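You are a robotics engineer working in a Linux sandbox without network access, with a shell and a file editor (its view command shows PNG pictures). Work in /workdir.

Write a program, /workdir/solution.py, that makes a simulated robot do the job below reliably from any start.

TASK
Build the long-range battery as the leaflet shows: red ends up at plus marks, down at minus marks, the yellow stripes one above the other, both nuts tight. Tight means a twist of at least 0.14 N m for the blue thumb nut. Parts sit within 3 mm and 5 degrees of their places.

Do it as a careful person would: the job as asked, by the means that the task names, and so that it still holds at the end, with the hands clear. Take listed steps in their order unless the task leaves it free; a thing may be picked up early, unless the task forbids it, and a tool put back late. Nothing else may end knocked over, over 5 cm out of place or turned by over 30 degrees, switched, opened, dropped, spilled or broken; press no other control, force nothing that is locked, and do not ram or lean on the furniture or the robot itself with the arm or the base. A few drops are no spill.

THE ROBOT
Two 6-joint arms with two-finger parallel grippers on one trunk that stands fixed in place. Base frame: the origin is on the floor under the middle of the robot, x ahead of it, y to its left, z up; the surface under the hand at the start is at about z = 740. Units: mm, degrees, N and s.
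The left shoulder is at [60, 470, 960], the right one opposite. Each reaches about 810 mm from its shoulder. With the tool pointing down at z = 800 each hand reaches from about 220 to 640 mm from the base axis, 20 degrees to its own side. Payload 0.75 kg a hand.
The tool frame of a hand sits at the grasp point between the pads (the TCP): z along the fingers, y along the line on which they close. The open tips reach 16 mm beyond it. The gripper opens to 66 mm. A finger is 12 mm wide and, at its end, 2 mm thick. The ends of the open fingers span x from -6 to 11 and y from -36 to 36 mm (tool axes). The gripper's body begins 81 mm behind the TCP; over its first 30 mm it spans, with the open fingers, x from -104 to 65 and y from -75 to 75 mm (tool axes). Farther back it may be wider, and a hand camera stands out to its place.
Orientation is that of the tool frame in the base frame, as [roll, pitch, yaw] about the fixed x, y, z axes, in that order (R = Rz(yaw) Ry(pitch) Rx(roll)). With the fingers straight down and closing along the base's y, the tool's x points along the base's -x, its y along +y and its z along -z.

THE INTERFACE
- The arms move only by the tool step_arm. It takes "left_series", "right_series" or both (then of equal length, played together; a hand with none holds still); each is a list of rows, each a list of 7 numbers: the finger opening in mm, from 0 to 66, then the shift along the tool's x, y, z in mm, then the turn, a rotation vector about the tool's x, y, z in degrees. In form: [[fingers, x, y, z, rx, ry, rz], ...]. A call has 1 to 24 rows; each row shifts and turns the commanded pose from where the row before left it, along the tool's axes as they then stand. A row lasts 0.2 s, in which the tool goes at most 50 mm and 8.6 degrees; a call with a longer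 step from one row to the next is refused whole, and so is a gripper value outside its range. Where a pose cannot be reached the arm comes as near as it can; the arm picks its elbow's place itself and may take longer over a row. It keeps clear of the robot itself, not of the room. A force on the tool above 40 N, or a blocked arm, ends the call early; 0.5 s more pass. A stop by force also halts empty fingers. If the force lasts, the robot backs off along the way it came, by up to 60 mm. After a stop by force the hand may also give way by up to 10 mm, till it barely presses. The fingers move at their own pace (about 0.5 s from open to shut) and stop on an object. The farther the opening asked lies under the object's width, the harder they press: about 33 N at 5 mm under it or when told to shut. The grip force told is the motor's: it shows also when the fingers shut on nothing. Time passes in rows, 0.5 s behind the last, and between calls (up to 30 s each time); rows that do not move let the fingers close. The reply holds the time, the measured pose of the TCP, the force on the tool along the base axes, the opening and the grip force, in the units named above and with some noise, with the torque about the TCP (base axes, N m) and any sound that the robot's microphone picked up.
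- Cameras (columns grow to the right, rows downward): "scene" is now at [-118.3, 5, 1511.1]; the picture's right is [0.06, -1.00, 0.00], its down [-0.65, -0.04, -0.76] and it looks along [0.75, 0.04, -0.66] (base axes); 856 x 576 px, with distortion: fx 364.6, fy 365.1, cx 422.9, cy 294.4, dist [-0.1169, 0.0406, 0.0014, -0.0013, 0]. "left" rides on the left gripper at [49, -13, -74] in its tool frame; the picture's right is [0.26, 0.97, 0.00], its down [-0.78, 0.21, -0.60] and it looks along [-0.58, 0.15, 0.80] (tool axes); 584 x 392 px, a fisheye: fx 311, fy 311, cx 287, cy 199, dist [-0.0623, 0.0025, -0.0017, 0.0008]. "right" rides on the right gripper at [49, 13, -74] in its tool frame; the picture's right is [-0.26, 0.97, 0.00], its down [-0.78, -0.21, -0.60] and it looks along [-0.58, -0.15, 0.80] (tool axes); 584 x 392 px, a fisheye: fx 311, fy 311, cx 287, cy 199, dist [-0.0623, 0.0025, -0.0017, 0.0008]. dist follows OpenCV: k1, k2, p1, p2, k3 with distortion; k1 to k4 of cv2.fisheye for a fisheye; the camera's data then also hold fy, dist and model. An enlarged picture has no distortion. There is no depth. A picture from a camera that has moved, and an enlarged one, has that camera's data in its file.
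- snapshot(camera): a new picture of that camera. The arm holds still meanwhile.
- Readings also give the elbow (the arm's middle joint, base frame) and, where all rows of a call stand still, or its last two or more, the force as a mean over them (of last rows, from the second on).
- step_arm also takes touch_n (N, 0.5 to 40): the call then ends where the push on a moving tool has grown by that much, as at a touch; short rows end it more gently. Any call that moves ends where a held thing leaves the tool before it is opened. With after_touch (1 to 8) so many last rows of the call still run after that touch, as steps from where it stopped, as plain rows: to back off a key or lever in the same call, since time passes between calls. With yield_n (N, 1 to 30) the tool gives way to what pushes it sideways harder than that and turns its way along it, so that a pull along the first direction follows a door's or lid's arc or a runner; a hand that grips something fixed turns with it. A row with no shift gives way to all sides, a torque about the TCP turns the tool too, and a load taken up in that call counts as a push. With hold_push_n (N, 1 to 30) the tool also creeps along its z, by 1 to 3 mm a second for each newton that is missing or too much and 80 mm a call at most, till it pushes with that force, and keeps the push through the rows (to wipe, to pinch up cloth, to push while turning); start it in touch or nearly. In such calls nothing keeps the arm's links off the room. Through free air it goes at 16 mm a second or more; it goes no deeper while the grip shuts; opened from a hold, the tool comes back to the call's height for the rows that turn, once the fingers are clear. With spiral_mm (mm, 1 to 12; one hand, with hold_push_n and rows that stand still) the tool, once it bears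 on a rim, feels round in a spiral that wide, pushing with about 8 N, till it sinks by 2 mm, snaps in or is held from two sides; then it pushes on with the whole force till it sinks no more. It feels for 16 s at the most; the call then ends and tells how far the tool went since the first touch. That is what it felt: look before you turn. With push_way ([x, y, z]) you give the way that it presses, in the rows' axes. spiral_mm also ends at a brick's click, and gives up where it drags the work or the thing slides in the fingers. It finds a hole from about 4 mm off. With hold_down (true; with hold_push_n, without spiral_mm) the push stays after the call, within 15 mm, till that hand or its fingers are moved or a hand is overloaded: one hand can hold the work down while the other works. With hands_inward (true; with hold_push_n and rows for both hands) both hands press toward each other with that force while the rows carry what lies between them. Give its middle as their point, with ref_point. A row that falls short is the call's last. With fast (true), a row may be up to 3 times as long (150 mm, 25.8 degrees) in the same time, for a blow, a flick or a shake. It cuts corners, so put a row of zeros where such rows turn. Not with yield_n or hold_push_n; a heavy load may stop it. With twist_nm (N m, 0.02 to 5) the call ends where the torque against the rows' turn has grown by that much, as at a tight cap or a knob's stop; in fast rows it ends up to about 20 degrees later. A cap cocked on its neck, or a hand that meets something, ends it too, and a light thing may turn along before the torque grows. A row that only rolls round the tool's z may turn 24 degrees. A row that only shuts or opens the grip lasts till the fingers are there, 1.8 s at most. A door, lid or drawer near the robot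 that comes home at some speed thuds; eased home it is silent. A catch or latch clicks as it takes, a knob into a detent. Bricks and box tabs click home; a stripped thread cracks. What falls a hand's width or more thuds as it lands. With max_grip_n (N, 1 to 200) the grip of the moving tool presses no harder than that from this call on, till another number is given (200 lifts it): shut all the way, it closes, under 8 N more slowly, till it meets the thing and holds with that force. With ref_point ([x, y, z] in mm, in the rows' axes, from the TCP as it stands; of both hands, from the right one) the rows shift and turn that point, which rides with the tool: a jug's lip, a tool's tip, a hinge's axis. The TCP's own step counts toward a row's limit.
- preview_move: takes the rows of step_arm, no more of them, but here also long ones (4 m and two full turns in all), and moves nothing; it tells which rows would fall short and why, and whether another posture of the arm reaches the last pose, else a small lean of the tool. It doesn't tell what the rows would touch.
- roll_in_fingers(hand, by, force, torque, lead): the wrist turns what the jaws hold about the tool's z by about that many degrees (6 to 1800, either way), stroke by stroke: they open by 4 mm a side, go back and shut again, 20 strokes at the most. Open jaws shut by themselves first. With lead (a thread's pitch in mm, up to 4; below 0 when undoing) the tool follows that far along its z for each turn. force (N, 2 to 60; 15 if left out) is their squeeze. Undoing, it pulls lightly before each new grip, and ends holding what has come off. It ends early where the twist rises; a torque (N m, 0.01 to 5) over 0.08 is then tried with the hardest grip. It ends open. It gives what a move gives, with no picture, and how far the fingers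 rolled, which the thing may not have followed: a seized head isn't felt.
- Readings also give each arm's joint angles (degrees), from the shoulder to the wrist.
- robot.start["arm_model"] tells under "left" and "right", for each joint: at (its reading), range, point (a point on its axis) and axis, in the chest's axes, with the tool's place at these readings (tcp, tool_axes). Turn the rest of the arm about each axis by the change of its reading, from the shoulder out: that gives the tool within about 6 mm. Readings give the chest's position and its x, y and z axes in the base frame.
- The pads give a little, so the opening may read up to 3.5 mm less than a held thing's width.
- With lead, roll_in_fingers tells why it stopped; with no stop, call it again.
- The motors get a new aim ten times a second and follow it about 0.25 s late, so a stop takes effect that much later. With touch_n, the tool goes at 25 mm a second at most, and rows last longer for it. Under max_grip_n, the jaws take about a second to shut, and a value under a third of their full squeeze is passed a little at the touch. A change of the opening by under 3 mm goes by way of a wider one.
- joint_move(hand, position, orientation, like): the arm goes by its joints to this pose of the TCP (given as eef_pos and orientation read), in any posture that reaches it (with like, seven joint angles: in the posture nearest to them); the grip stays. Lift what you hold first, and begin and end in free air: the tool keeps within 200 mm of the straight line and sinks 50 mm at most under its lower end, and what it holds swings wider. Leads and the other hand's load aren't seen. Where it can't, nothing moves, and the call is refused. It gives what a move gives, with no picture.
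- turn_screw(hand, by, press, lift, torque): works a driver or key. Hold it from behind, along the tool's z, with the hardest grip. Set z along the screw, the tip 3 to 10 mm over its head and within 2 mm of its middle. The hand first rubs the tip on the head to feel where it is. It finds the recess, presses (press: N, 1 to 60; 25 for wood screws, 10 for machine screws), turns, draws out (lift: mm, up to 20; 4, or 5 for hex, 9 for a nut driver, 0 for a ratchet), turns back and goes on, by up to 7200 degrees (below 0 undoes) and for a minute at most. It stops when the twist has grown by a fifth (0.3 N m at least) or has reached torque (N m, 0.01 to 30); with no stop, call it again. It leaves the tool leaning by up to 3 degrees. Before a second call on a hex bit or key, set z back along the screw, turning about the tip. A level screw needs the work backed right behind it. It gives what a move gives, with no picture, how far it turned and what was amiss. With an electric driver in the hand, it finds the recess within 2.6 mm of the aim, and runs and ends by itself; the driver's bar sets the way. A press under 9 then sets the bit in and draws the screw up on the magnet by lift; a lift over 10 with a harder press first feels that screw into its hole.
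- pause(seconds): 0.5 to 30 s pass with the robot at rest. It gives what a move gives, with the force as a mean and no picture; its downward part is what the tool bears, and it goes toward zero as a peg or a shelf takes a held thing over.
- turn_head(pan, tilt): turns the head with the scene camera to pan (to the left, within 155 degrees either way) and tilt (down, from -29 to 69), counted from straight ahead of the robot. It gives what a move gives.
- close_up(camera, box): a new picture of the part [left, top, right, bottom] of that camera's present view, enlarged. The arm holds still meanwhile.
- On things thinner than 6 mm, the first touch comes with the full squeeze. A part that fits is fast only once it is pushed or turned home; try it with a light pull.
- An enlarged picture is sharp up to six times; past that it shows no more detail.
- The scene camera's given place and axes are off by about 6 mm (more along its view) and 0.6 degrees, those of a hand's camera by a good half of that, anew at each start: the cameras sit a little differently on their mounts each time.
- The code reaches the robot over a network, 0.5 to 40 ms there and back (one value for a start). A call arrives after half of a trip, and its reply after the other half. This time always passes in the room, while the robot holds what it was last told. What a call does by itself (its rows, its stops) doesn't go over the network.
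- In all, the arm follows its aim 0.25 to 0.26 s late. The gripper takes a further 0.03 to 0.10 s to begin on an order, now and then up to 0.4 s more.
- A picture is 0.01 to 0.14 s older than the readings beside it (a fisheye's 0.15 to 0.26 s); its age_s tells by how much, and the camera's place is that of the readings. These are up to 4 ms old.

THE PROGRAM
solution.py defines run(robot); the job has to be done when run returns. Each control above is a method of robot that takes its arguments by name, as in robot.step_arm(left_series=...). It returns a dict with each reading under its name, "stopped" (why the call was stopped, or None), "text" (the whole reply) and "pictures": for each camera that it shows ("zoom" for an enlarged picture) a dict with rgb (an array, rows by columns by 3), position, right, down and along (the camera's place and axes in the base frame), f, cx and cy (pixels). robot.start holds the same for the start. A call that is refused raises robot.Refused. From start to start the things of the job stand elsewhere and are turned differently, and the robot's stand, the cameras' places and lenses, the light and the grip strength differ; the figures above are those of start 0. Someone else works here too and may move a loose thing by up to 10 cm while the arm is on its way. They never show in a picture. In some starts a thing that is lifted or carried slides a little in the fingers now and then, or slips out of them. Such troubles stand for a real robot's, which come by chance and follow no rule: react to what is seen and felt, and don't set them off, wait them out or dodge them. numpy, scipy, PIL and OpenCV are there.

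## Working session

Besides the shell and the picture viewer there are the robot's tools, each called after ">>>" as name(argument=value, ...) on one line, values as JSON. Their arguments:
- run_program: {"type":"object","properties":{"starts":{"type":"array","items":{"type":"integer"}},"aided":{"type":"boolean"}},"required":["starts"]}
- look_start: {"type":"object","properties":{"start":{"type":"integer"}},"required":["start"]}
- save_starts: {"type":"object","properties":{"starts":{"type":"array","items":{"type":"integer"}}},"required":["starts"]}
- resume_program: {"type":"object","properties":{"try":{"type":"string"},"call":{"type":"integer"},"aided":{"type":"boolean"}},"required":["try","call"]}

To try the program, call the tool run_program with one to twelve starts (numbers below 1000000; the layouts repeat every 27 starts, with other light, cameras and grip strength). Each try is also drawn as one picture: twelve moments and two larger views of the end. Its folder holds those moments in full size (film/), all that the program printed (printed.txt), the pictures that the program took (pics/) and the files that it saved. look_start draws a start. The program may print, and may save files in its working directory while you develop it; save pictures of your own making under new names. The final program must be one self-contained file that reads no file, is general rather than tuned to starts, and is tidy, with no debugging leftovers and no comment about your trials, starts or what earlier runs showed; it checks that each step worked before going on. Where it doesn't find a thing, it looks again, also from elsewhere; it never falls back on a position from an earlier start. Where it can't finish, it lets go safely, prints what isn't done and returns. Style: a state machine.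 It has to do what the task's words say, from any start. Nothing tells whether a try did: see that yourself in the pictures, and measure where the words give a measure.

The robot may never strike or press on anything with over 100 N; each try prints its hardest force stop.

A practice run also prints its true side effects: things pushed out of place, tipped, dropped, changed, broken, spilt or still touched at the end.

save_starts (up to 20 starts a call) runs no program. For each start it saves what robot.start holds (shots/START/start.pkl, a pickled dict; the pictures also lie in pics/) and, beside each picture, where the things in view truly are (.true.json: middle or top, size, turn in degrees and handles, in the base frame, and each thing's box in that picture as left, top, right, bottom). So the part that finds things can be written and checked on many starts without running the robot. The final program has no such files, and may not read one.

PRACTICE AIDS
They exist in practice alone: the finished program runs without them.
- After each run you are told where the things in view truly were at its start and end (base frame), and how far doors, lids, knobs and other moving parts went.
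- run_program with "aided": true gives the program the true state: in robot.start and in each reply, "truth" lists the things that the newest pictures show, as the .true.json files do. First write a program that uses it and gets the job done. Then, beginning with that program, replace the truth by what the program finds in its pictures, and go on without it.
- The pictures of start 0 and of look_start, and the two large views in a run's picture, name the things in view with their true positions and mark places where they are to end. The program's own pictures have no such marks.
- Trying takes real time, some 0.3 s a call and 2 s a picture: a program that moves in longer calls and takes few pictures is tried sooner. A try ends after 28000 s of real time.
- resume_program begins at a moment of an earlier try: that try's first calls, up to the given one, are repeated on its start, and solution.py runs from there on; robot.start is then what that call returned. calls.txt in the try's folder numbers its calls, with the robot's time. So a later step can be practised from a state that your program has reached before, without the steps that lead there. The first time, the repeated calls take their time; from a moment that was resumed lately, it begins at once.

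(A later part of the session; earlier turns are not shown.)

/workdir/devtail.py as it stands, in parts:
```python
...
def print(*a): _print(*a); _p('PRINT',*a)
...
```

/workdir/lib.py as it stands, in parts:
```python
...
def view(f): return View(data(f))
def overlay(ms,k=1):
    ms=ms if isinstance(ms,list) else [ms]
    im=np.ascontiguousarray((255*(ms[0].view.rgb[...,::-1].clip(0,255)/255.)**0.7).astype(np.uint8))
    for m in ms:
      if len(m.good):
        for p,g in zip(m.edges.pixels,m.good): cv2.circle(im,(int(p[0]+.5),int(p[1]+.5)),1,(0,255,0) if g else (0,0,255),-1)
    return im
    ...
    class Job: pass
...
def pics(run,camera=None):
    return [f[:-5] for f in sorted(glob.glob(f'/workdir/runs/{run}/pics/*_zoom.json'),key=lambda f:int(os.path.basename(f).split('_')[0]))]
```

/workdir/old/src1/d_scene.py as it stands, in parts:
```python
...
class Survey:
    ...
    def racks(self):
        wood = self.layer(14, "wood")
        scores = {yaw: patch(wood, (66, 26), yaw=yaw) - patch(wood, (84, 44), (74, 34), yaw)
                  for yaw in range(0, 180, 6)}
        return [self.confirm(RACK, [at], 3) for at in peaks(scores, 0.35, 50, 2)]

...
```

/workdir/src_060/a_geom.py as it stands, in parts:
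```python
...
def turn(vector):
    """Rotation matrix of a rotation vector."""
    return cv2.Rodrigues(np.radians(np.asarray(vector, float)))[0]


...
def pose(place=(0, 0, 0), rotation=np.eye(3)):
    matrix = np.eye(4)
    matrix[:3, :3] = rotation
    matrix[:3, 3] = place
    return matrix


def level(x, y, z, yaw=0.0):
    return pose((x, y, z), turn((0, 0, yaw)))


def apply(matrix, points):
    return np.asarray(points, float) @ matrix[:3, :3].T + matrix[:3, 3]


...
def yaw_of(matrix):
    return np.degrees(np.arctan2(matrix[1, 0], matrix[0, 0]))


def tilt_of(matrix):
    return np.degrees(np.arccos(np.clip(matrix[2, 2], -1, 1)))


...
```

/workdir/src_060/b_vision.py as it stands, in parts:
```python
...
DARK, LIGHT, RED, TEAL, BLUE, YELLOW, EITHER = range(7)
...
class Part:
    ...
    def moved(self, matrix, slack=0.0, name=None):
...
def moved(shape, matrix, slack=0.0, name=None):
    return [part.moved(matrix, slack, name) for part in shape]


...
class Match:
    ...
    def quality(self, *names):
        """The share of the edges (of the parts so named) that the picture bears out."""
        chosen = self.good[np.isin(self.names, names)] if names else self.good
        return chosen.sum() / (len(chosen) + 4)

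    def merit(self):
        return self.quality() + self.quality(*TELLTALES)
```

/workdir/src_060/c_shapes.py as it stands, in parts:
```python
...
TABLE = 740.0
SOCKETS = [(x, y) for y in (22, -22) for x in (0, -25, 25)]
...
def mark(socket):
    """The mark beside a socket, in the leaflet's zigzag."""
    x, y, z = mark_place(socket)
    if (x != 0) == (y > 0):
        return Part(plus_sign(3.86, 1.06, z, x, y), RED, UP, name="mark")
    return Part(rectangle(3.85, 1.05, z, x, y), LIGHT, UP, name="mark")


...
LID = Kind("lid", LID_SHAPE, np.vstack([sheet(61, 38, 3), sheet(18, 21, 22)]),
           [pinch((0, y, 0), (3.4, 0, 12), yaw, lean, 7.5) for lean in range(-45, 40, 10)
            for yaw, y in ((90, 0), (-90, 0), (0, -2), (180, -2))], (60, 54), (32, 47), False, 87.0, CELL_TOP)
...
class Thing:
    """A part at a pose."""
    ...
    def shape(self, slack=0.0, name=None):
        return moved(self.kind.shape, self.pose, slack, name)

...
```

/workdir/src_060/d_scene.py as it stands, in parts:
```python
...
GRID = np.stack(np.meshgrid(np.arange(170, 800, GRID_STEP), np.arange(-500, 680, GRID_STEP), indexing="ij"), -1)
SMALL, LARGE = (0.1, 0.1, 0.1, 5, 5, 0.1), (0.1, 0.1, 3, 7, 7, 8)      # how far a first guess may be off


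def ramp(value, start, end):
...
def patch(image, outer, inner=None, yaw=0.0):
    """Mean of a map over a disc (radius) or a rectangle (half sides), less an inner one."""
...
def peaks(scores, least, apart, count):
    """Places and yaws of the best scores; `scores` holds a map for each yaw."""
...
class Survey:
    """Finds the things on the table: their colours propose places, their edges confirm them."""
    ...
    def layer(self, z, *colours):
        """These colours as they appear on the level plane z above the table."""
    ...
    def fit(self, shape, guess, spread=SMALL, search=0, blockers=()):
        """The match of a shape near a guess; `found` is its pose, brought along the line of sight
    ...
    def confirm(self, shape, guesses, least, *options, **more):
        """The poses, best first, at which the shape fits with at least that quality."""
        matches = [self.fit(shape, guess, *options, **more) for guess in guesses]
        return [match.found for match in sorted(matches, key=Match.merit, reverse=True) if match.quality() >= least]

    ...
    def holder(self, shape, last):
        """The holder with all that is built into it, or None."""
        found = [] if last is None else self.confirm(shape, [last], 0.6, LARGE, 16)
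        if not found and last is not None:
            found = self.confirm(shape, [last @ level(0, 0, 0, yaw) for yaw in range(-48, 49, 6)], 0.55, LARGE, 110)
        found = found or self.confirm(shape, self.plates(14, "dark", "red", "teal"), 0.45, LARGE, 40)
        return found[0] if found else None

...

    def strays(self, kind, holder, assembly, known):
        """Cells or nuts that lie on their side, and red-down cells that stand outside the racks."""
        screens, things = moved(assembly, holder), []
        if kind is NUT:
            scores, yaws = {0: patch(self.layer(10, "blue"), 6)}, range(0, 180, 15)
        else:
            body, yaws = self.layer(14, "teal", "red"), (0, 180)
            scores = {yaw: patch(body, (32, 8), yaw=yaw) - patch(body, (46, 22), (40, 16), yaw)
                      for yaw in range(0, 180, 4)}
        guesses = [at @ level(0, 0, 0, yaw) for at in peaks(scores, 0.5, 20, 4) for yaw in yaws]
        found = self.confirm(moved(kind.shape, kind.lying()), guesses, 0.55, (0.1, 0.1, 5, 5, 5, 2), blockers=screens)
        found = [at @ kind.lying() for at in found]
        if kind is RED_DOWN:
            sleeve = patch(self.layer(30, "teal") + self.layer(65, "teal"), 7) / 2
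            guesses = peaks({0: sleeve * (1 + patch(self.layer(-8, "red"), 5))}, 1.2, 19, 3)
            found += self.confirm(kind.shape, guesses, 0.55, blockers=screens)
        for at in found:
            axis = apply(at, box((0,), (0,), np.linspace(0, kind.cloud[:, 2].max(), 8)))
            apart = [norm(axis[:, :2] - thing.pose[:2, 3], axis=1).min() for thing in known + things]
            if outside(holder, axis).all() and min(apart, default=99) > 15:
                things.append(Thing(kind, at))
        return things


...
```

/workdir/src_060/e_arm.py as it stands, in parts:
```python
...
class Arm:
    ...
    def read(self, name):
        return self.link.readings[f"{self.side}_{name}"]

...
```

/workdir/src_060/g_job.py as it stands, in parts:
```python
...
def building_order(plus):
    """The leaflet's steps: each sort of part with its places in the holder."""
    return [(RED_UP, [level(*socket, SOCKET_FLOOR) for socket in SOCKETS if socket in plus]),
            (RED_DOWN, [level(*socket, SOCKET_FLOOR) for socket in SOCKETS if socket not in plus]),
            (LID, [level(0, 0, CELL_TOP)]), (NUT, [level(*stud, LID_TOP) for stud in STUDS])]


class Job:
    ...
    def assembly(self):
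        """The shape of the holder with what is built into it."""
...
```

```bash
cd /workdir; cat src/f_plan.py; grep -n "LID" src/c_shapes.py
```

```text
# ---------------------------------------------------------------- planning

BARRED, REGRASP = 1000.0, 14.0
SPINS = np.array([level(0, 0, 0, yaw) for yaw in range(0, 360, 15)])


def clearance(tools, solids, points):
    """For each pose of the tool, how far its solids stay from the points."""
    if len(tools):
        points = points[norm(points - tools[:, :3, 3].mean(0), axis=1) < 230]
    if not len(tools) or not len(points):
        return np.full(len(tools), 99.0)
    planes = np.vstack([part.planes for part in solids]).astype(np.float32)
    starts = np.cumsum([0] + [len(part.planes) for part in solids[:-1]])
    depths = (planes @ inv(tools).astype(np.float32)) @ np.c_[points, np.ones(len(points))].T.astype(np.float32)
    return np.min([part.max(1).min(1) for part in np.split(depths, starts[1:], axis=1)], axis=0)


def deck_room(tools):
    """For each pose of the tool, how far the hand stays from the robot's own deck."""
    middles = HAND_BALLS[:, :3] @ tools[:, ::2, :3].transpose(0, 2, 1) + tools[:, None, ::2, 3]
    return (norm((middles - DECK_EDGE).clip(0), axis=2) - HAND_BALLS[:, 3]).min(1)


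class Move:
    """One carry: an arm takes a thing, turned as `source`, with a grasp, and puts it at `target`."""

    def __init__(self, cost, arm, kind, grasp, source, target, place):
        self.cost, self.arm, self.kind, self.grasp = cost, arm, kind, grasp
        self.source, self.target, self.place = source, target, place


def cheapest(moves):
    return min(moves, key=lambda move: move.cost)


def toll(kind):
    """The cost of putting a part down on the way; a red-down cell would have to stand on its button."""
    return REGRASP * (8 if kind is RED_DOWN else 1)


class Planner:
    """Chooses arms, grasps and free spots by the strain on the joints and the room round the hand.

    After a failure, `shuffle` adds chance to the costs, so that another way gets its turn.
    """

    def __init__(self, arms, ground, shuffle=0.0):
        self.arms, self.ground, self.shuffle = arms, ground, shuffle
        self.random, self.hands = np.random.default_rng(int(100 * shuffle)), {}

    def costs(self, arm, tools, opening, others, fine=False):
        """What each of these poses of the tool costs; fine work wants a well bent elbow."""
        if opening not in self.hands:
            self.hands[opening] = fingers(opening) + HAND_BODY
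        solids, joints = self.hands[opening], arm.solve(tools)
        elbow, roll, pitch, spin = joints[:, 2:].T
        lean = np.degrees(np.arccos(np.clip(-tools[:, 2, 2], -1, 1)))
        cost = ((ramp(elbow, 50, 22) * (7 if fine else 3.5)) ** 2 + (roll / 35) ** 2 + (lean / 28) ** 2
                + (2.5 * ramp(pitch, 32, 14)) ** 2 + (spin / 150) ** 2 + self.shuffle * self.random.random(len(tools)))
        corners = np.vstack([part.points for part in solids])
        heights = tools[:, 2, :3] @ corners.T + tools[:, 2, 3:] - TABLE
        able = ((joints > JOINT_LOW) & (joints < JOINT_HIGH)).all(1) & (heights.min(1) > 0)
        cloud = np.vstack([np.zeros((0, 3))] + [thing.cloud() for thing in others])
        room = np.minimum(clearance(tools[able], solids, cloud), heights[able][:, corners[:, 2] < 0].min(1))
        cost[able] += (np.maximum((11 if fine else 16) - room, 0) / 2.2) ** 2 + BARRED * (room < 1.5)
        cost[able] += (4 * ramp(clearance(tools[able], solids, self.ground.backdrop), 30, 0)) ** 2
        return np.where(able, cost, 2 * BARRED)

    def options(self, kind, grasps, at, others, fine=False):
        """For each arm and grasp, the least cost of holding a part there, and how it is then turned."""
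        turned = at @ SPINS if kind.round else at[None]
        if kind is NUT and tilt_of(at) > 45:        # either face may end up on top
            turned = np.vstack([turned, turned @ pose((0, 0, NUT_HEIGHT), FLIP[:3, :3])])
        tools = (turned[:, None] @ grasps).reshape(-1, 4, 4)
        on_stud = kind is NUT and fine
        cost = np.array([self.costs(arm, tools, kind.openings[fine], [] if on_stud else others, fine)
                         for arm in self.arms])
        cost += (4 * ramp(deck_room(tools), 22, 4)) ** 2 + BARRED * (deck_room(tools) < 4)
        if on_stud:
            cost += BARRED * (tools[:, 2, 2] > -0.997) + [(arm.solve(tools)[:, 5] + 140) / 60 for arm in self.arms]
        cost = cost.reshape(len(self.arms), len(turned), -1)
        cost += REGRASP * (grasps[:, 2, 2] > -0.5) if kind.round else 3 * grasps[:, 1, 1] ** 2
        if kind is LID and fine:    # the lid must not hide the holder from the camera
            cost += REGRASP * (grasps[:, 1, 1] ** 2 + ramp(grasps[:, 2, 0], -0.25, 0.1))
        return cost.min(1), turned[cost.argmin(1)]

    def join(self, kind, grasps, taking, leaving, place=None):
        total = taking[0] + leaving[0]
        best = np.unravel_index(total.argmin(), total.shape)
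        return Move(total[best], self.arms[best[0]], kind, grasps[best[1]], taking[1][best], leaving[1][best], place)

    def crowding(self, cloud, spots, others):
        """The cost of putting a part, given by its points, on each of these spots of the table."""
        feet = cv2.convexHull(cloud[:, :2].astype(np.float32))[:, 0]
        feet = np.vstack([np.linspace(feet, np.roll(feet, 1, axis=0), 6).reshape(-1, 2), (0, 0)])
        feet = feet @ spots[:, :2, :2].transpose(0, 2, 1) + spots[:, None, :2, 3]
        free = np.ones(GRID.shape[:2], np.uint8)
        for thing in others:
            cv2.fillConvexPoly(free, cv2.convexHull(grid_index(thing.cloud())[:, ::-1].copy()), 0)
        apart = GRID_STEP * value_at(cv2.distanceTransform(free, cv2.DIST_L2, 3), feet).min(1)
        edge = value_at(self.ground.room, feet).min(1)
        return (4 * ramp(apart, 60, 16)) ** 2 + (4 * ramp(edge, 55, 16)) ** 2 + BARRED * (np.minimum(apart, edge) < 16)

    def spots(self, kind, others, lying=False):
        """Free spots near the robot where a part can be put down and taken anew, with their costs."""
        posture = kind.lying() if lying else np.eye(4)
        yaws = range(0, 360, 45 if lying else 360 if kind.round else 30)
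        spots = np.array([level(x, y, TABLE, yaw) for x in range(300, 560, 50) for y in range(-350, 401, 50)
                          for yaw in yaws])
        costs = self.crowding(apply(posture, kind.cloud), spots, others)
        return [(spot @ posture, cost + toll(kind)) for spot, cost in zip(spots, costs) if cost < 10]

    def by_way_of_table(self, part, taking, leavings, others):
        """First legs to spots from which the part can be built in."""
        kind, legs = part.kind, []
        for spot, cost in self.spots(kind, others):
            there = self.options(kind, kind.grasps, spot, others)
            legs.append(self.join(kind, kind.grasps, taking, there))
            onward = min(self.join(kind, kind.grasps, there, leaving).cost for leaving in leavings)
            legs[-1].cost += cost + min(onward, 3 * toll(kind) + BARRED * (tilt_of(part.pose) < 45))
            legs[-1].cost += gap(part.pose, spot) / 200
        return legs

    def relaying(self, part, others, depth):
        """Moves that lay a fallen part, still on its side, where the hand can get at its end."""
        kind, grasps, legs = part.kind, part.kind.crosswise(depth), []
        taking = self.options(kind, grasps, part.pose, others)
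        for spot, cost in sorted(self.spots(kind, others, True), key=lambda entry: gap(part.pose, entry[0]))[:160]:
            legs.append(self.join(kind, grasps, taking, self.options(kind, grasps, spot, others)))
            legs[-1].cost += cost + self.options(kind, kind.grasps, spot, others)[0].min()
        return legs

    def clearing(self, things, loose, place):
        """Moves that take the nearest neighbour away from a part that is hemmed in."""
        near = [thing for thing in loose if thing.kind.round and 15 < gap(thing.pose, place) < 130]
        if not near:
            return []
        part = min(near, key=lambda thing: gap(thing.pose, place))
        kind, others = part.kind, [thing for thing in things if thing is not part]
        taking, legs = self.options(kind, kind.grasps, part.pose, others), []
        for spot, cost in self.spots(kind, others):
            legs.append(self.join(kind, kind.grasps, taking, self.options(kind, kind.grasps, spot, others)))
            legs[-1].cost += cost + BARRED * (gap(spot, place) < 170)
        return legs

    def direct(self, things, parts, places, holder):
        """For each part and place, the move that builds it straight in; and the options behind them."""
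        kind = parts[0].kind
        takings = [self.options(kind, kind.grasps, part.pose, [t for t in things if t is not part]) for part in parts]
        others = [thing for thing in things if thing is not parts[0] or len(parts) > 1]
        leavings = [self.options(kind, kind.grasps, holder @ place, others, True) for place in places]
        moves = [[self.join(kind, kind.grasps, taking, leaving, place) for leaving, place in zip(leavings, places)]
                 for taking in takings]
        return moves, takings, leavings

    @staticmethod
    def share_out(moves):
        """The moves that give each part its own place at the least cost in all."""
        cap = 3 * toll(moves[0][0].kind)
        pairs = zip(*linear_sum_assignment(np.minimum([[move.cost for move in row] for row in moves], cap)))
        return [(part, moves[part][place]) for part, place in pairs]

    def next_move(self, things, parts, places, holder):
        moves, takings, leavings = self.direct(things, parts, places, holder)
        index, move = min(self.share_out(moves), key=lambda pair: pair[1].cost)
        part = parts[index]
        others = [thing for thing in things if thing is not part]
        if move.cost > toll(part.kind) + 6:
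            move = cheapest(moves[index] + self.by_way_of_table(part, takings[index], leavings, others))
        for depth in (11.5, 13.5):      # with its very tips the hand can lean across the part and reach farther
            if move.cost >= BARRED and tilt_of(part.pose) > 45:
                move = cheapest([move] + self.relaying(part, others, depth))
        return move

    def onward(self, things, load, held, places, holder):
        """The move for a part that the one arm holds already."""
        kind, grasps, taking = load.kind, inv(held)[None], (np.zeros((1, 1)), load.pose[None, None])
        moves = [self.join(kind, grasps, taking, self.options(kind, grasps, holder @ place, things, True), place)
                 for place in places]
        for lying in {False, tilt_of(load.pose) > 45}:
            for spot, cost in self.spots(kind, things, lying):
                moves.append(self.join(kind, grasps, taking, self.options(kind, grasps, spot, things)))
                moves[-1].cost += cost + gap(spot, holder) / 40 + lying * 3 * toll(kind)
        return cheapest(moves)

    def work_spot(self, loose, holder, built, steps):
        """The move that takes the holder to where the rest of the job is easiest, or None."""
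        spots = np.array([level(x, y, TABLE, yaw) for yaw in range(0, 180, 15)
                          for x in range(270, 480, 10) for y in range(-200, 201, 10)])
        crowding = self.crowding(HOLDER.cloud, spots, loose)
        left, right = (norm(spots[:, :2, 3] - arm.shoulder[:2], axis=1) for arm in self.arms)
        rough = crowding + np.min([extra + ((near - 490).clip(0) / 25) ** 2 + ((far - 560).clip(0) / 30) ** 2
                                   for near, far, extra in ((right, left, 0), (left, right, 2 * REGRASP))], axis=0)
        taking = self.options(HOLDER, HOLDER.grasps, holder, loose + [thing.within(holder) for thing in built])
        moves = []
        for group in np.split(np.arange(len(spots)), 12):
            for _ in range(2):
                index = group[rough[group].argmin()]
                group = group[norm(spots[group, :2, 3] - spots[index, :2, 3], axis=1) > 45]
                for spot in (spots[index], spots[index] @ SPINS[12]) if rough[index] < BARRED else ():
                    move = self.join(HOLDER, HOLDER.grasps, taking, self.options(HOLDER, HOLDER.grasps, spot, loose))
                    if move.cost < BARRED:
                        move.cost += REGRASP * (1 + 2 * len(built)) + crowding[index]
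                        move.cost += self.outlook(loose, spot, built, steps)
                        moves.append(move)
        at_edge = ramp(value_at(self.ground.room, holder[:3, 3]), 60, 30)
        staying = self.outlook(loose, holder, built, steps) + 30 * at_edge
        return cheapest(moves) if moves and cheapest(moves).cost < staying else None

    def outlook(self, loose, spot, built, steps):
        """What the remaining steps would cost with the holder on that spot."""
        things, total = loose + [Thing(HOLDER, spot)] + [thing.within(spot) for thing in built], 0.0
        for kind, places in steps:
            parts = [thing for thing in loose if thing.kind is kind]
            if parts:
                moves, _, leavings = self.direct(things, parts, places, spot)
                detour = 1.5 * toll(kind) + max(each[0].min() for each in leavings)
                total += sum(min(move.cost, detour) for _, move in self.share_out(moves))
            things = [thing for thing in things if thing not in parts] + [Thing(kind, spot @ at) for at in places]
        return total

    def steadying(self, loose, holder, place):
        """The move that stands one hand's fingertips in the way of the battery's far end, which
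        swings round when the other hand tightens a nut."""
        nut, moves = holder @ place, []
        chocks = CHOCKS[clearance(CHOCKS, fingers(CHOCK_OPENING) + HAND_BODY, BATTERY_WALLS) > 2]
        chocks = level(0, 0, 0, 180 * (place[0, 3] < 0)) @ chocks
        others = loose + [Thing(TURNING_HAND, nut)]
        for helper, turner in itertools.permutations(self.arms):
            tools = holder @ chocks
            across = ((tools @ pose((0, 0, -200)))[:, 1, 3] - nut[1, 3]) * np.sign(helper.shoulder[1]) < 60
            cost = self.costs(helper, tools, CHOCK_OPENING, others) + BARRED * across
            cost += self.costs(helper, tools @ DRAWN_BACK, CHOCK_OPENING, others) / 2
            cost += self.costs(turner, pinch(nut[:3, 3], (0, 0, 20), turner.heading(nut), 0)[None], 34, [], True)
            moves.append(Move(cost.min(), helper, HOLDER, chocks[cost.argmin()], holder, holder, None))
        return cheapest(moves)

    def viewpoint(self, arm, things, point, distance, yaw, lean):
        """A pose of the hand, about so turned from its heading, whose camera looks at a point."""
        ways = np.array(list(itertools.product(range(-60, 61, 15), LEANS)))
        tools = np.array([pinch(point, (-10, 0, distance), arm.heading(pose(point)) + a, b) for a, b in ways])
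        cost = self.costs(arm, np.array([raised(tool, -15) for tool in tools]), arm.opening, things)
        return tools[(0.3 * cost + np.abs(ways - (yaw, lean)) @ (1 / 15, 1 / 8)).argmin()]
8:SOCKET_FLOOR, HOLDER_TOP, CELL_TOP, LID_TOP, STUD_TOP = 5.0, 20.0, 75.0, 81.1, 87.5
42:LID_SHAPE = ([Part(slab(61, 38.05, 6.1, 6.3, 1.0), DARK, name="plate"),
127:LID = Kind("lid", LID_SHAPE, np.vstack([sheet(61, 38, 3), sheet(18, 21, 22)]),
```

```bash
cd /workdir; cat src/b_vision.py; ls runs/060_start56/pics | sed -n '395,500p' | tr '\n' ' '; cat runs/060_start56/printed.txt | tail -40
```

```text
# ---------------------------------------------------------------- pictures and model fitting

DARK, LIGHT, RED, TEAL, BLUE, YELLOW, EITHER = range(7)
TONES = np.array([(-1 / 3,) * 3, (1 / 3,) * 3, (1, -.5, -.5), (-1, .6, .4), (-.7, -.3, 1),
                  (.5, .5, -1), (1 / 3,) * 3], np.float32)
TELLTALES = ("mark", "stud", "hole", "plug", "stripe")      # they tell a part from itself turned round


class Lens:
    """Projection of a camera, with its distortion."""

    def __init__(self, data):
        self.frame = frame_from_axes([data["right"], data["down"], data["along"]], data["position"])
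        self.focal = np.array([data["f"], data.get("fy", data["f"])], float)
        self.centre = np.array([data["cx"], data["cy"]], float)
        self.model = data.get("model")
        self.dist = np.array(data.get("dist", np.zeros(5)), float)
        self.size = np.array(data["rgb"].shape[1::-1])

    def pixels(self, points):
        """Pixels of points given in the camera's frame."""
        flat, k = points[..., :2] / np.maximum(points[..., 2:], 1.0), self.dist
        if self.model:
            radius = norm(flat, axis=-1, keepdims=True) + 1e-9
            bent = np.arctan(radius) if self.model == "fisheye" else radius
            flat = flat / radius * bent * (1 + k[0] * bent ** 2 + k[1] * bent ** 4)
        return flat * self.focal + self.centre


class View(Lens):
    """An enlarged (distortion-free) picture."""

    def __init__(self, data):
        super().__init__(data)
        self.rgb = cv2.GaussianBlur(np.asarray(data["rgb"], np.float32), (0, 0), 0.7)
        self.slopes = {}

    def colours(self, pixels, image=None):
        pixels = np.asarray(pixels, np.float32)
        return cv2.remap(self.rgb if image is None else image, pixels[..., 0], pixels[..., 1],
                         cv2.INTER_LINEAR, borderMode=cv2.BORDER_REPLICATE)

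    def inside(self, pixels, margin=2):
        return ((pixels > margin) & (pixels < self.size - 1 - margin)).all(-1)

    def slope(self, blur):
        """Colour gradients relative to the brightness: rows x columns x 6."""
        if blur not in self.slopes:
            soft = cv2.GaussianBlur(self.rgb, (0, 0), blur)
            both = np.dstack([cv2.Sobel(soft, cv2.CV_32F, 1, 0), cv2.Sobel(soft, cv2.CV_32F, 0, 1)])
            self.slopes[blur] = both * blur / (soft.mean(2, keepdims=True) + 25)
        return self.slopes[blur]


class Part:
    """A convex solid, seen by its outline, or a flat figure on a face with that normal.

    The tone grows from outside to inside; slack is how far the true edge may lie off.
    """

    def __init__(self, points, tone, normal=None, slack=0.1, name=""):
        self.points = np.vstack(points) if isinstance(points, list) else points
        self.tone, self.slack, self.name = tone, slack, name
        self.normal = None if normal is None else np.array(normal, float)
        self.planes = None
        if normal is None:
            planes = ConvexHull(self.points).equations
            self.planes = planes[np.unique(planes.round(3), axis=0, return_index=True)[1]]

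    def moved(self, matrix, slack=0.0, name=None):
        part = copy.copy(self)
        part.points = apply(matrix, self.points)
        part.slack, part.name = max(self.slack, slack), self.name if name is None else name
        if self.planes is None:
            part.normal = matrix[:3, :3] @ self.normal
        else:
            part.planes = self.planes @ inv(matrix)
        return part


def moved(shape, matrix, slack=0.0, name=None):
    return [part.moved(matrix, slack, name) for part in shape]


def hidden(points, eye, planes):
    """Which points a convex solid hides from the eye."""
    near = planes[:, :3] @ eye + planes[:, 3] + 0.25
    far = points @ planes[:, :3].T + planes[:, 3] + 0.25
    crossing = near / np.where(near == far, 1e-9, near - far)
    enter = np.where((near > 0) & (far <= 0), crossing, 0).max(1)
    leave = np.where((near <= 0) & (far > 0), crossing, 1).min(1)
    return (enter < leave) & ~((near > 0) & (far > 0)).any(1)


class Edges:
    """Points along the visible edges of a shape that stands at a pose in a camera's frame."""

    def __init__(self, view, shape, matrix, blockers=(), spacing=5.0):
        back = inv(matrix)
        eye, found = back[:3, 3], []
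        for index, part in enumerate(shape):
            if part.tone is None:
                continue
            if part.planes is None and (eye - part.points[0]) @ part.normal <= 0:
                continue
            seen = apply(matrix, part.points)
            pixels = view.pixels(seen)
            order = np.arange(len(pixels))
            if part.planes is not None:
                order = cv2.convexHull(pixels.astype(np.float32), returnPoints=False).ravel()
            if cv2.contourArea(pixels[order].astype(np.float32), oriented=True) < 0:
                order = order[::-1]
            after = np.roll(order, -1)
            way = np.r_[0, np.cumsum(norm(pixels[after] - pixels[order], axis=1))]
            stops = np.arange(spacing / 2, min(way[-1], 8000), spacing)
            side = np.searchsorted(way, stops) - 1
            share = (stops - way[side]) / (way[side + 1] - way[side])
            a, b = order[side], after[side]
            share = share * seen[a, 2] / (share * seen[a, 2] + (1 - share) * seen[b, 2])
            along = part.points[b] - part.points[a]
            points = part.points[a] + along * share[:, None]
            probes = points if part.normal is None else points + 1.2 * part.normal
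            found.append(np.c_[points, along / norm(along, axis=1)[:, None], probes, np.full(len(a), index)])
        table = np.vstack(found)
        table = table[view.inside(view.pixels(apply(matrix, table[:, :3])))]
        for index, part in enumerate(shape):
            if part.planes is not None:
                table = table[~hidden(table[:, 6:9], eye, part.planes) | (table[:, 9] == index)]
        for part in blockers:
            if part.planes is not None:
                table = table[~hidden(table[:, 6:9], eye, part.planes @ matrix)]
        self.points, self.part = table[:, :3], table[:, 9].astype(int)
        self.tone = np.array([part.tone or 0 for part in shape])[self.part]
        seen = apply(matrix, self.points)
        self.pixels = view.pixels(seen)
        ahead = view.pixels(apply(matrix, self.points + 0.01 * table[:, 3:6])) - self.pixels
        self.normals = np.c_[-ahead[:, 1], ahead[:, 0]] / (norm(ahead, axis=1)[:, None] + 1e-12)
        slack = np.array([part.slack for part in shape])[self.part]
        self.slack = np.maximum(0.6, slack * view.focal[0] / seen[:, 2])
        # How each edge shifts along its normal for a turn and a shift of the shape.
        pull = np.c_[self.normals, -(self.normals * seen[:, :2]).sum(1) / seen[:, 2]]
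        pull = (pull * view.focal[0] / seen[:, 2:]) @ matrix[:3, :3]
        self.jacobian = np.c_[np.radians(np.cross(self.points, pull)), pull]

    def __len__(self):
        return len(self.points)

    def profiles(self, view, reach):
        """Offsets along the normals, the step in tone there and its strength from 0 to 1."""
        offsets = np.arange(-reach - 1.5, reach + 1.6, 0.5)
        colours = view.colours(self.pixels[:, None] + self.normals[:, None] * offsets[None, :, None])
        value, light = np.einsum("nsk,nk->ns", colours, TONES[self.tone]), colours.mean(2)
        step = value[:, 4:] - value[:, :-4]
        step = np.where(self.tone[:, None] == EITHER, np.abs(step), step)
        strength = np.tanh(np.maximum(step / (light[:, 4:] + light[:, :-4] + 50) - 0.012, 0) * 9)
        a, b, c = step[:, :-2], step[:, 1:-1], step[:, 2:]
        exact = offsets[3:-3] + 0.25 * (a - c) / np.minimum(a - 2 * b + c, -1e-6)
        return offsets[3:-3], exact, np.where((b >= c) & (b > a), strength[:, 1:-1], 0)


def slide(view, edges, reach, step=4):
    """The shift of the picture that suits the edges best, and its score."""
    slope = view.slope(0.7 * step)
    grid = np.arange(-(reach // step), reach // step + 1) * step
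    shifts = np.stack(np.meshgrid(grid, grid), -1).reshape(-1, 2)
    where = np.rint(edges.pixels[None] + shifts[:, None]).astype(int)
    weights = np.c_[TONES[edges.tone] * edges.normals[:, :1], TONES[edges.tone] * edges.normals[:, 1:]]
    held = np.clip(where, 0, view.size - 1)
    answer = np.einsum("snk,nk->sn", slope[held[..., 1], held[..., 0]], weights.astype(np.float32))
    score = (np.tanh(1.5 * answer) * view.inside(where, 0) * (edges.tone != EITHER)).mean(1)
    return shifts[score.argmax()], score.max()


def slid(view, shape, matrix, reach, blockers=(), step=4):
    """The pose shifted across the view, by up to reach pixels, to the best match; its score."""
    edges = Edges(view, shape, matrix, blockers, 2.5 * step)
    if len(edges) < 8:
        return matrix, 0.0
    shift, score = slide(view, edges, int(reach), step)
    depth = apply(matrix, edges.points)[:, 2].mean()
    return pose(np.r_[shift / view.focal * depth, 0]) @ matrix, score


class Match:
    """A shape fitted to a view.  spread: how far the guess may be off, in turn and in shift."""

    def __init__(self, view, shape, guess, spread, reach=12, blockers=()):
        self.view, self.shape, self.guess, self.pose = view, shape, guess, guess
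        self.prior = np.diag(1 / np.array(spread, float) ** 2)
        self.good, self.names = np.zeros(0, bool), np.zeros(0, str)
        self.covariance = inv(self.prior)
        for span in [r for r in (reach, reach / 2.5) if r > 4] + [4, 3, 3]:
            self.edges = Edges(view, shape, self.pose, blockers)
            if len(self.edges) < 12:
                self.good, self.names = np.zeros(0, bool), np.zeros(0, str)
                return
            change = self.vote(int(span)) if span > 4 else self.polish(span)
            self.pose = self.pose @ pose(change[3:], turn(change[:3]))

    def departure(self):
        off = inv(self.guess) @ self.pose
        return np.r_[turn_of(off[:3, :3]), off[:3, 3]]

    def vote(self, reach):
        """Tries the poses that random sets of edges suggest and keeps the best supported."""
        edges, random, off = self.edges, np.random.default_rng(0), self.departure()
        offsets, _, strength = edges.profiles(self.view, reach)
        chance = strength.max(1) + 1e-6
        sets = random.choice(len(edges), (500, 8), p=chance / chance.sum())
        picks = (strength[sets] * random.uniform(0.5, 1, (500, 8, len(offsets)))).argmax(2)
        rows = edges.jacobian[sets]
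        normal = np.einsum("hni,hnj->hij", rows, rows) + self.prior
        right = np.einsum("hni,hn->hi", rows, offsets[picks]) - self.prior @ off
        changes = np.vstack([np.linalg.solve(normal, right[..., None])[..., 0], np.zeros(6)])
        support = sum(maximum_filter1d(strength, width, axis=1) for width in (5, 11)) / 2
        column = np.rint((changes @ edges.jacobian.T - offsets[0]) * 2).astype(int)
        within = (column >= 0) & (column < len(offsets))
        score = (support[np.arange(len(edges)), column.clip(0, len(offsets) - 1)] * within).mean(1)
        penalty = np.einsum("hi,ij,hj->h", changes + off, self.prior, changes + off)
        return changes[(score - 0.004 * penalty).argmax()]

    def polish(self, reach):
        edges, off, change = self.edges, self.departure(), np.zeros(6)
        offsets, exact, strength = edges.profiles(self.view, reach)
        each = np.arange(len(edges))
        for widen in (2.0, 1.5, 1.0, 1.0):
            expected, scale = edges.jacobian @ change, edges.slack * widen
            pick = (strength / (1 + ((offsets - expected[:, None]) / (2 * scale[:, None])) ** 2)).argmax(1)
            sure = strength[each, pick]
            target = np.where(sure > 0, exact[each, pick], expected)
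            weight = sure / (1 + ((target - expected) / scale) ** 2) ** 2 / (2 * scale) ** 2
            normal = edges.jacobian.T @ (edges.jacobian * weight[:, None]) + self.prior
            change = np.linalg.solve(normal, edges.jacobian.T @ (weight * target) - self.prior @ off)
        self.good = (sure > 0.15) & (np.abs(target - edges.jacobian @ change) < 1.7 * edges.slack)
        self.names = np.array([part.name for part in self.shape])[edges.part]
        self.covariance = inv(normal)
        return change

    def quality(self, *names):
        """The share of the edges (of the parts so named) that the picture bears out."""
        chosen = self.good[np.isin(self.names, names)] if names else self.good
        return chosen.sum() / (len(chosen) + 4)

    def merit(self):
        return self.quality() + self.quality(*TELLTALES)
971_zoom.json 971_zoom.png 977_zoom.json 977_zoom.png 984_zoom.json 984_zoom.png 990_zoom.json 990_zoom.png 991_zoom.json 991_zoom.png 994_zoom.json 994_zoom.png 997_zoom.json 997_zoom.png red-up cell built in
red-up cell built in
red-up cell built in
red-down cell built in
red-down cell built in
red-down cell built in
carry: stopped in row 15 (left hand): the held thing left the tool; the commanded pose is now the measured one
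search: no lid is to be seen
search: no lid is to be seen
search: no lid is to be seen
search: no lid is to be seen
search: no lid is to be seen
search: no lid is to be seen
search: no lid is to be seen
search: no lid is to be seen
search: no lid is to be seen
search: no lid is to be seen
search: no lid is to be seen
not done: building a lid in, building a nut in, building a nut in, tightening the nuts
```

```bash
cd /workdir; sed -n 1,150p src/c_shapes.py; python3 - <<'E'
from lib import *
ps=pics('060_start56'); print([os.path.basename(p) for p in ps if 415<int(os.path.basename(p).split('_')[0])<480])
ims=[cv2.imread(f'runs/060_start56/pics/{n}_zoom.png') for n in (422,423,426,474)]
print([i.shape for i in ims])
cv2.imwrite('tmp_a.png',np.hstack([cv2.resize(ims[0],(800,540)),cv2.resize(ims[3],(800,540))]))
E
```

```text
# ---------------------------------------------------------------- the parts

UP, DOWN = np.array([0, 0, 1.0]), np.array([0, 0, -1.0])
TABLE = 740.0
SOCKETS = [(x, y) for y in (22, -22) for x in (0, -25, 25)]
STUDS = [(-49, 9), (49, 9)]
RACK_HOLES = (-42, 0, 42)
SOCKET_FLOOR, HOLDER_TOP, CELL_TOP, LID_TOP, STUD_TOP = 5.0, 20.0, 75.0, 81.1, 87.5
CELL_LENGTH, NUT_HEIGHT, THREAD_PITCH = 70.0, 14.0, 0.8
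FLIP = pose((0, 0, CELL_LENGTH), turn((180, 0, 0)))


def lathe(profile, x=0.0, y=0.0, corners=32):
    return [ring(radius, z, x, y, corners) for radius, z in profile]


def slab(a, b, top, radius, chamfer):
    return [rectangle(a, b, 0, radius=radius), rectangle(a, b, top - chamfer, radius=radius),
            rectangle(a - chamfer, b - chamfer, top, radius=radius - chamfer)]


def mark_place(socket):
    return socket[0], 5.2 * np.sign(socket[1]), 20.3


def mark(socket):
    """The mark beside a socket, in the leaflet's zigzag."""
    x, y, z = mark_place(socket)
    if (x != 0) == (y > 0):
        return Part(plus_sign(3.86, 1.06, z, x, y), RED, UP, name="mark")
    return Part(rectangle(3.85, 1.05, z, x, y), LIGHT, UP, name="mark")


def stud(x, y):
    return Part(lathe([(2.47, HOLDER_TOP), (2.47, STUD_TOP - 1.5), (1.2, STUD_TOP)], x, y, 16),
                EITHER, slack=0.15, name="stud")


HOLDER_SHAPE = ([Part(slab(61, 38, HOLDER_TOP, 6.2, 0.83), DARK, name="body")]
                + [Part(ring(10.9, 19.1, *socket), DARK, UP, name="socket") for socket in SOCKETS]
                + [mark(socket) for socket in SOCKETS] + [stud(*place) for place in STUDS])
LID_SHAPE = ([Part(slab(61, 38.05, 6.1, 6.3, 1.0), DARK, name="plate"),
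              Part(box((50, -50), (-38.2,), (4.6, 0.8))[[0, 2, 3, 1]], YELLOW, (0, -1, 0), 0.3, "stripe"),
              Part(rectangle(15, 15, 22.1), TEAL, UP, name="label"),
              Part([rectangle(18, 20, 6.1, radius=2), rectangle(18, 20, 20, radius=2),
                    rectangle(17.4, 19.4, 21.4, radius=1.4), rectangle(16, 18, 22)], EITHER, slack=0.3, name="block"),
              Part(box((-7.8, 7.8), (-19.9, -24.4), (9.3, 17)), YELLOW, slack=0.3, name="plug")]
             + [Part(ring(2.87, 5.3, *place), DARK, UP, name="hole") for place in STUDS])
CELL_SHAPE = [Part(lathe([(9.7, 0), (10.5, 0.8), (10.5, 56.55)]), TEAL, name="sleeve"),
              Part(lathe([(10.5, 56.55), (10.5, 68.7), (9.7, 69.5)]), RED, name="band"),
              Part(ring(4.5, 69.7), TEAL, UP, name="button"), Part(ring(7.9, 0), RED, DOWN, name="base")]
RACK_SHAPE = ([Part(slab(66, 26, 20, 4, 1), YELLOW, slack=0.6, name="body")]
              + [Part(ring(11.3, 19.5, x), DARK, UP, 0.5, "socket") for x in RACK_HOLES])
NUT_SHAPE = [Part(lathe([(8.9, 0), (9.3, 0.6), (9.3, 13.4), (8.9, NUT_HEIGHT)]), BLUE, slack=0.35, name="knurl"),
             Part(ring(2.9, 13.4), EITHER, UP, 0.2, "bore"), Part(ring(2.9, 0.6), EITHER, DOWN, 0.2, "bore")]
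FINGER = np.array([(-1.6, -0.06, 16.0), (8.42, -0.06, 15.9), (-1.24, 1.62, 16.93), (8.08, 1.62, 16.84),
                   (-15.75, 3.83, -23.86), (17.58, 3.83, -24.19), (-14.3, 19.94, -23.87), (16.15, 19.94, -24.17)])
HAND_BODY = [Part(box((-104, 65), (-75, 75), (-81, -220)), None), Part(box((30, 68), (-35, 35), (-70, -81)), None)]
HAND_BALLS = np.array([(72, 0, -90, 8), (-40, 0, -94, 58), (0, 35, -72, 45), (0, -35, -72, 45), (0, 0, -162, 44)])
DECK_EDGE = np.array([166, 823])    # x and z of the robot's own front; it keeps those balls (middle, radius) off it


def fingers(opening):
    """The finger ends in the tool frame, and their roots as a mere screen."""
    parts = []
    for side in (-1, 1):
        root = np.vstack([FINGER[4:] + (0, 0, 2), box((-27, 26), (7, 36), (-60, -81))])
        for points, tone in ((FINGER, DARK), (root * (1.1, 1, 1) + (0, -0.6, 0), None)):
            parts.append(Part((points + (0, opening / 2, 0)) * (1, side, 1), tone, name="finger"))
    return parts


def column(radius, low, high, x=0.0, y=0.0):
    heights = np.linspace(low, high, int((high - low) / 9) + 2)
    return np.vstack(lathe([(radius, z) for z in heights], x, y, 10 if radius > 5 else 4))


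def sheet(a, b, z):
    return box(np.linspace(-a, a, int(a / 4.5) + 2), np.linspace(-b, b, int(b / 4.5) + 2), (z,))


def downward(yaw, lean=0.0):
    """Fingers down; a lean below zero takes the hand's body toward its camera's side."""
    return turn((0, 0, yaw)) @ turn((0, 180 + lean, 0))


def pinch(point, pad, yaw, lean, floor=None):
    """The tool's pose that puts a point of the pads on a part's point; with `floor`, at the
    height that keeps the fingertips so far up."""
    rotation = downward(yaw, lean)
    place = np.array(point, float) - rotation @ pad
    if floor is not None:
        place[2] = floor - (FINGER[:2] @ rotation.T)[:, 2].min()
    return pose(place, rotation)


class Kind:
    """A sort of part.  Its frame stands on the middle of its underside as it is built in.

    cloud: points that the hand must keep off.  grasps: the tool's poses in that frame.
    openings: of the fingers, to take it and to let it go.  widths: what a good grip reads.
    rim, seat: its heights in the holder where it first meets its place and where it rests.
    """

    def __init__(self, name, shape, cloud, grasps=(), openings=(), widths=(), round_=False, rim=0.0, seat=0.0):
        self.name, self.shape, self.cloud, self.grasps = name, shape, cloud, np.array(grasps)
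        self.openings, self.widths, self.round, self.rim, self.seat = openings, widths, round_, rim, seat

    def lying(self):
        """The pose of a round part that lies along x, its own x upward."""
        radius, _, length = self.cloud.max(0)
        return frame_from_axes([UP, (0, -1, 0), (1, 0, 0)], (-length / 2, 0, radius))

    def crosswise(self, depth):
        """The grasps, either way round, that take a round part from the side, so far down the pads."""
        length = self.cloud[:, 2].max()
        return np.array([pinch((0, 0, share * length), (3, 0, depth), 0, way * lean)
                         for share in (0.3, 0.5, 0.7) for way in (-1, 1) for lean in range(54, 127, 12)])


LEANS = (0, -8, -15, -22, -29, -36, -43, -50, -57)
CELL = dict(cloud=column(10.5, 0, CELL_LENGTH), openings=(40, 28), widths=(17.5, 23), round_=True,
            grasps=[pinch((0, 0, 61), (3, 0, 8 if lean > -55 else 10), 0, lean) for lean in LEANS + (-65, -72)],
            rim=HOLDER_TOP, seat=SOCKET_FLOOR)
RED_UP = Kind("red-up cell", CELL_SHAPE, **CELL)
RED_DOWN = Kind("red-down cell", moved(CELL_SHAPE, FLIP), **CELL)
LID = Kind("lid", LID_SHAPE, np.vstack([sheet(61, 38, 3), sheet(18, 21, 22)]),
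           [pinch((0, y, 0), (3.4, 0, 12), yaw, lean, 7.5) for lean in range(-45, 40, 10)
            for yaw, y in ((90, 0), (-90, 0), (0, -2), (180, -2))], (60, 54), (32, 47), False, 87.0, CELL_TOP)
NUT = Kind("nut", NUT_SHAPE, column(9.6, 0, NUT_HEIGHT),
           [pinch((0, 0, 0), (1.2, 0, 11), 0, lean, 1.5) for lean in LEANS], (36, 30), (15, 20.5), True, 88.0, 84.0)
HOLDER = Kind("holder", HOLDER_SHAPE,
              np.vstack([sheet(61, 38, HOLDER_TOP)] + [column(2.5, HOLDER_TOP, STUD_TOP, *at) for at in STUDS]),
              [pinch((*at, 66), (3, 0, 9), yaw, lean) for at in STUDS for yaw in range(0, 360, 15) for lean in LEANS],
              (26, 22), (2, 7))
RACK = Kind("rack", RACK_SHAPE, sheet(66, 26, 20))
TURNING_HAND = Kind("turning hand", [], np.vstack(lathe([(28, 5), (41, 45), (60, 70), (70, 90), (85, 100)]
                                                        + [(110, z) for z in range(102, 240, 20)])))
BATTERY_WALLS = np.array([point for point in box(range(-61, 62, 2), range(-38, 39, 2), range(0, 100, 5))
                          if abs(point[0]) == 61 or abs(point[1]) == 38])
CHOCKS = np.array([pinch((-47, 47, z), (3.4, 0, 16), yaw, lean) @ level(0, 0, 0, spin)
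                   for z in (11, CELL_TOP) for lean in (35, 45, 55) for yaw in range(70, 191, 10)
                   for spin in range(0, 360, 30)])      # fingertips beside the holder or beside the lid
CHOCK_OPENING, DRAWN_BACK = 6, pose((0, 0, -50))


class Thing:
    """A part at a pose."""

    def __init__(self, kind, matrix):
['422_zoom', '423_zoom', '426_zoom', '430_zoom', '436_zoom', '442_zoom', '449_zoom', '454_zoom', '460_zoom', '466_zoom', '474_zoom', '479_zoom']
[(575, 856, 3), (575, 856, 3), (584, 584, 3), (584, 584, 3)]
```

View /workdir/tmp_a.png

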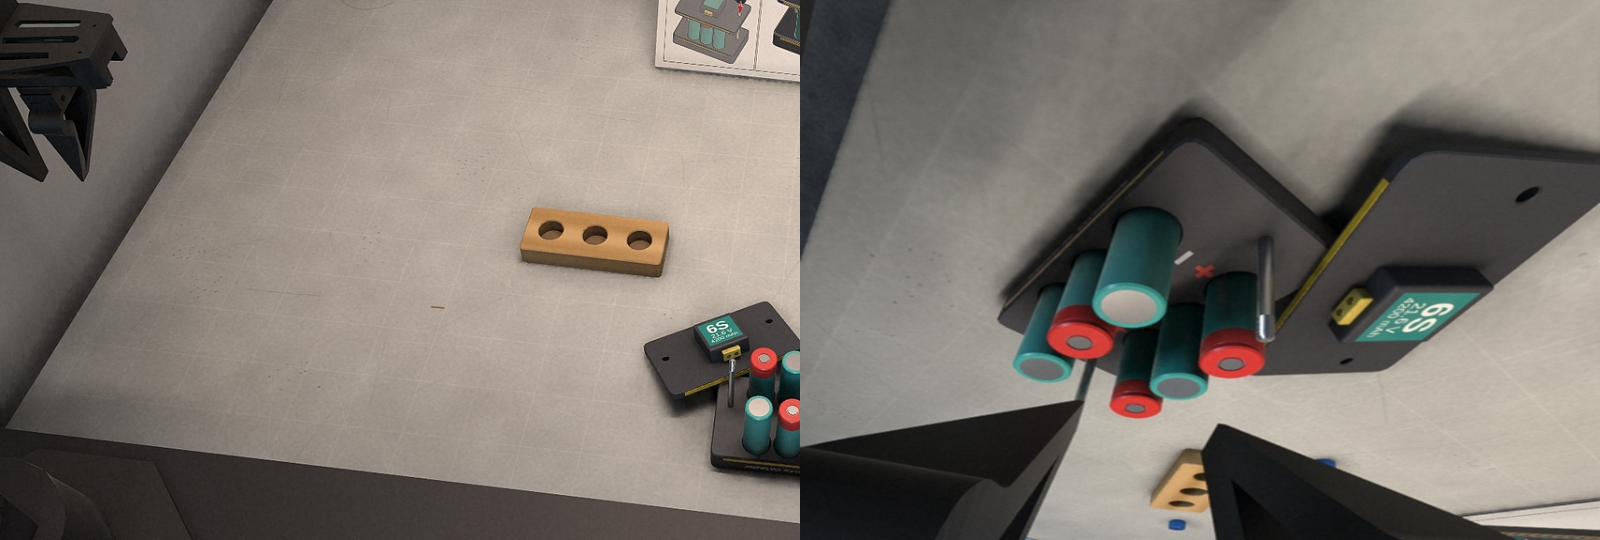

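```bash
cd /workdir; python3 - <<'E'
import re
p='src/d_scene.py'; s=open(p).read()
s=s.replace('''    def strays(self, kind, holder, assembly, known):
        """Cells or nuts that lie on their side, and red-down cells that stand outside the racks."""
        screens, things = moved(assembly, holder), []
''','''    def propped_lid(self, screens):
        """The lid where it lies aslant, one edge on the table; its label proposes the place."""
        def resting(rotation):
            return pose((0, 0, -(LID.shape[0].points @ rotation[2]).min()), rotation)

        teal, guesses = self.layer(34, "teal"), []
        for at in peaks({0: patch(teal, 13) - patch(teal, 34, 24)}, 0.3, 30, 3):
            for yaw, lean in itertools.product(range(0, 360, 20), SLANTS):
                guess = resting(turn((0, 0, yaw)) @ turn(lean))
                guesses.append(at @ pose(-22 * guess[:3, 2] * (1, 1, 0)) @ guess)
        found = self.confirm(LID.shape, guesses, 0.3, (8, 8, 8, 7, 7, 8), blockers=screens)[:5]
        found = [level(*at[:2, 3], TABLE) @ resting(at[:3, :3]) for at in found]
        return [Thing(LID, at) for at in self.confirm(LID.shape, found, 0.55, (4, 4, 3, 7, 7, 8), blockers=screens)[:1]]

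    def strays(self, kind, holder, assembly, known):
        """Parts that have fallen: a lid aslant, cells or nuts on their side, red-down cells outside the racks."""
        screens, things = moved(assembly, holder), []
        if kind is LID:
            return self.propped_lid(screens)
''')
s=s.replace('''# how far a first guess may be off
''','''# how far a first guess may be off
SLANTS = [(angle, 0, 0) for angle in (-36, -18, 0, 18, 36)] + [(0, angle, 0) for angle in (-28, -14, 14, 28)]
''')
open(p,'w').write(s)
E
cat > t48.py <<'E'
from lib import *
import time
j=Job.__new__(Job); j.order=building_order([s for s in SOCKETS if mark(s).tone==RED]); j.turned={}
j.built=[Thing(k,p) for k,ps in j.order[:2] for p in ps]
R='runs/060_start56/pics/%d_zoom'
sv=Survey([view(R%422),view(R%423)])
h=sv.holder(j.assembly(),None); print(h[:3,3],yaw_of(h))
ims=[]
for name,s in [('scene',sv)]+[(n,Survey([view(R%n)])) for n in (426,430,436,442,449,454,460,466)]:
    t=time.time(); f=s.strays(LID,h,j.assembly(),[]); print(name,round(time.time()-t,1),end=' ')
    for th in f:
        m=s.fit(LID.shape,th.pose,blockers=moved(j.assembly(),h)); print(apply(th.pose,(0,0,11)),yaw_of(th.pose),tilt_of(th.pose),m.quality(),m.merit(),end=''); ims.append(cv2.resize(overlay(m),(600,500)))
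    print()
cv2.imwrite('tmp_a.png',np.hstack(ims[:3]))
E
python3 t48.py
```

```text
Traceback (most recent call last):
  File "/workdir/t48.py", line 7, in <module>
    h=sv.holder(j.assembly(),None); print(h[:3,3],yaw_of(h))
                                          ~^^^^^^
TypeError: 'NoneType' object is not subscriptable
```

```bash
cd /workdir; sed -i 's/h=sv.holder(j.assembly(),None)/h=sv.holder(j.assembly(),level(298,-11,TABLE,-89))/' t48.py; python3 t48.py
```

```text
[288.18  -9.22 740.  ] -90.20637077226499
scene 5.8 [358.96  54.13 762.31] -60.29575569637167 18.22173759942482 0.803680981595092 1.7036809815950922
426 0.0 
430 0.0 
436 6.3 
442 0.0 
449 7.6 [372.36  55.82 761.69] -60.03550792245022 16.971410302956727 0.5458715596330275 1.2258715596330276
454 7.9 [371.95  55.6  762.33] -59.984209573721444 16.936422699723803 0.588495575221239 1.194556181281845
460 3.9 [ 762.65 -178.64  780.75] 96.22595019310702 48.23050862793873 0.625 0.625
466 4.0 
```

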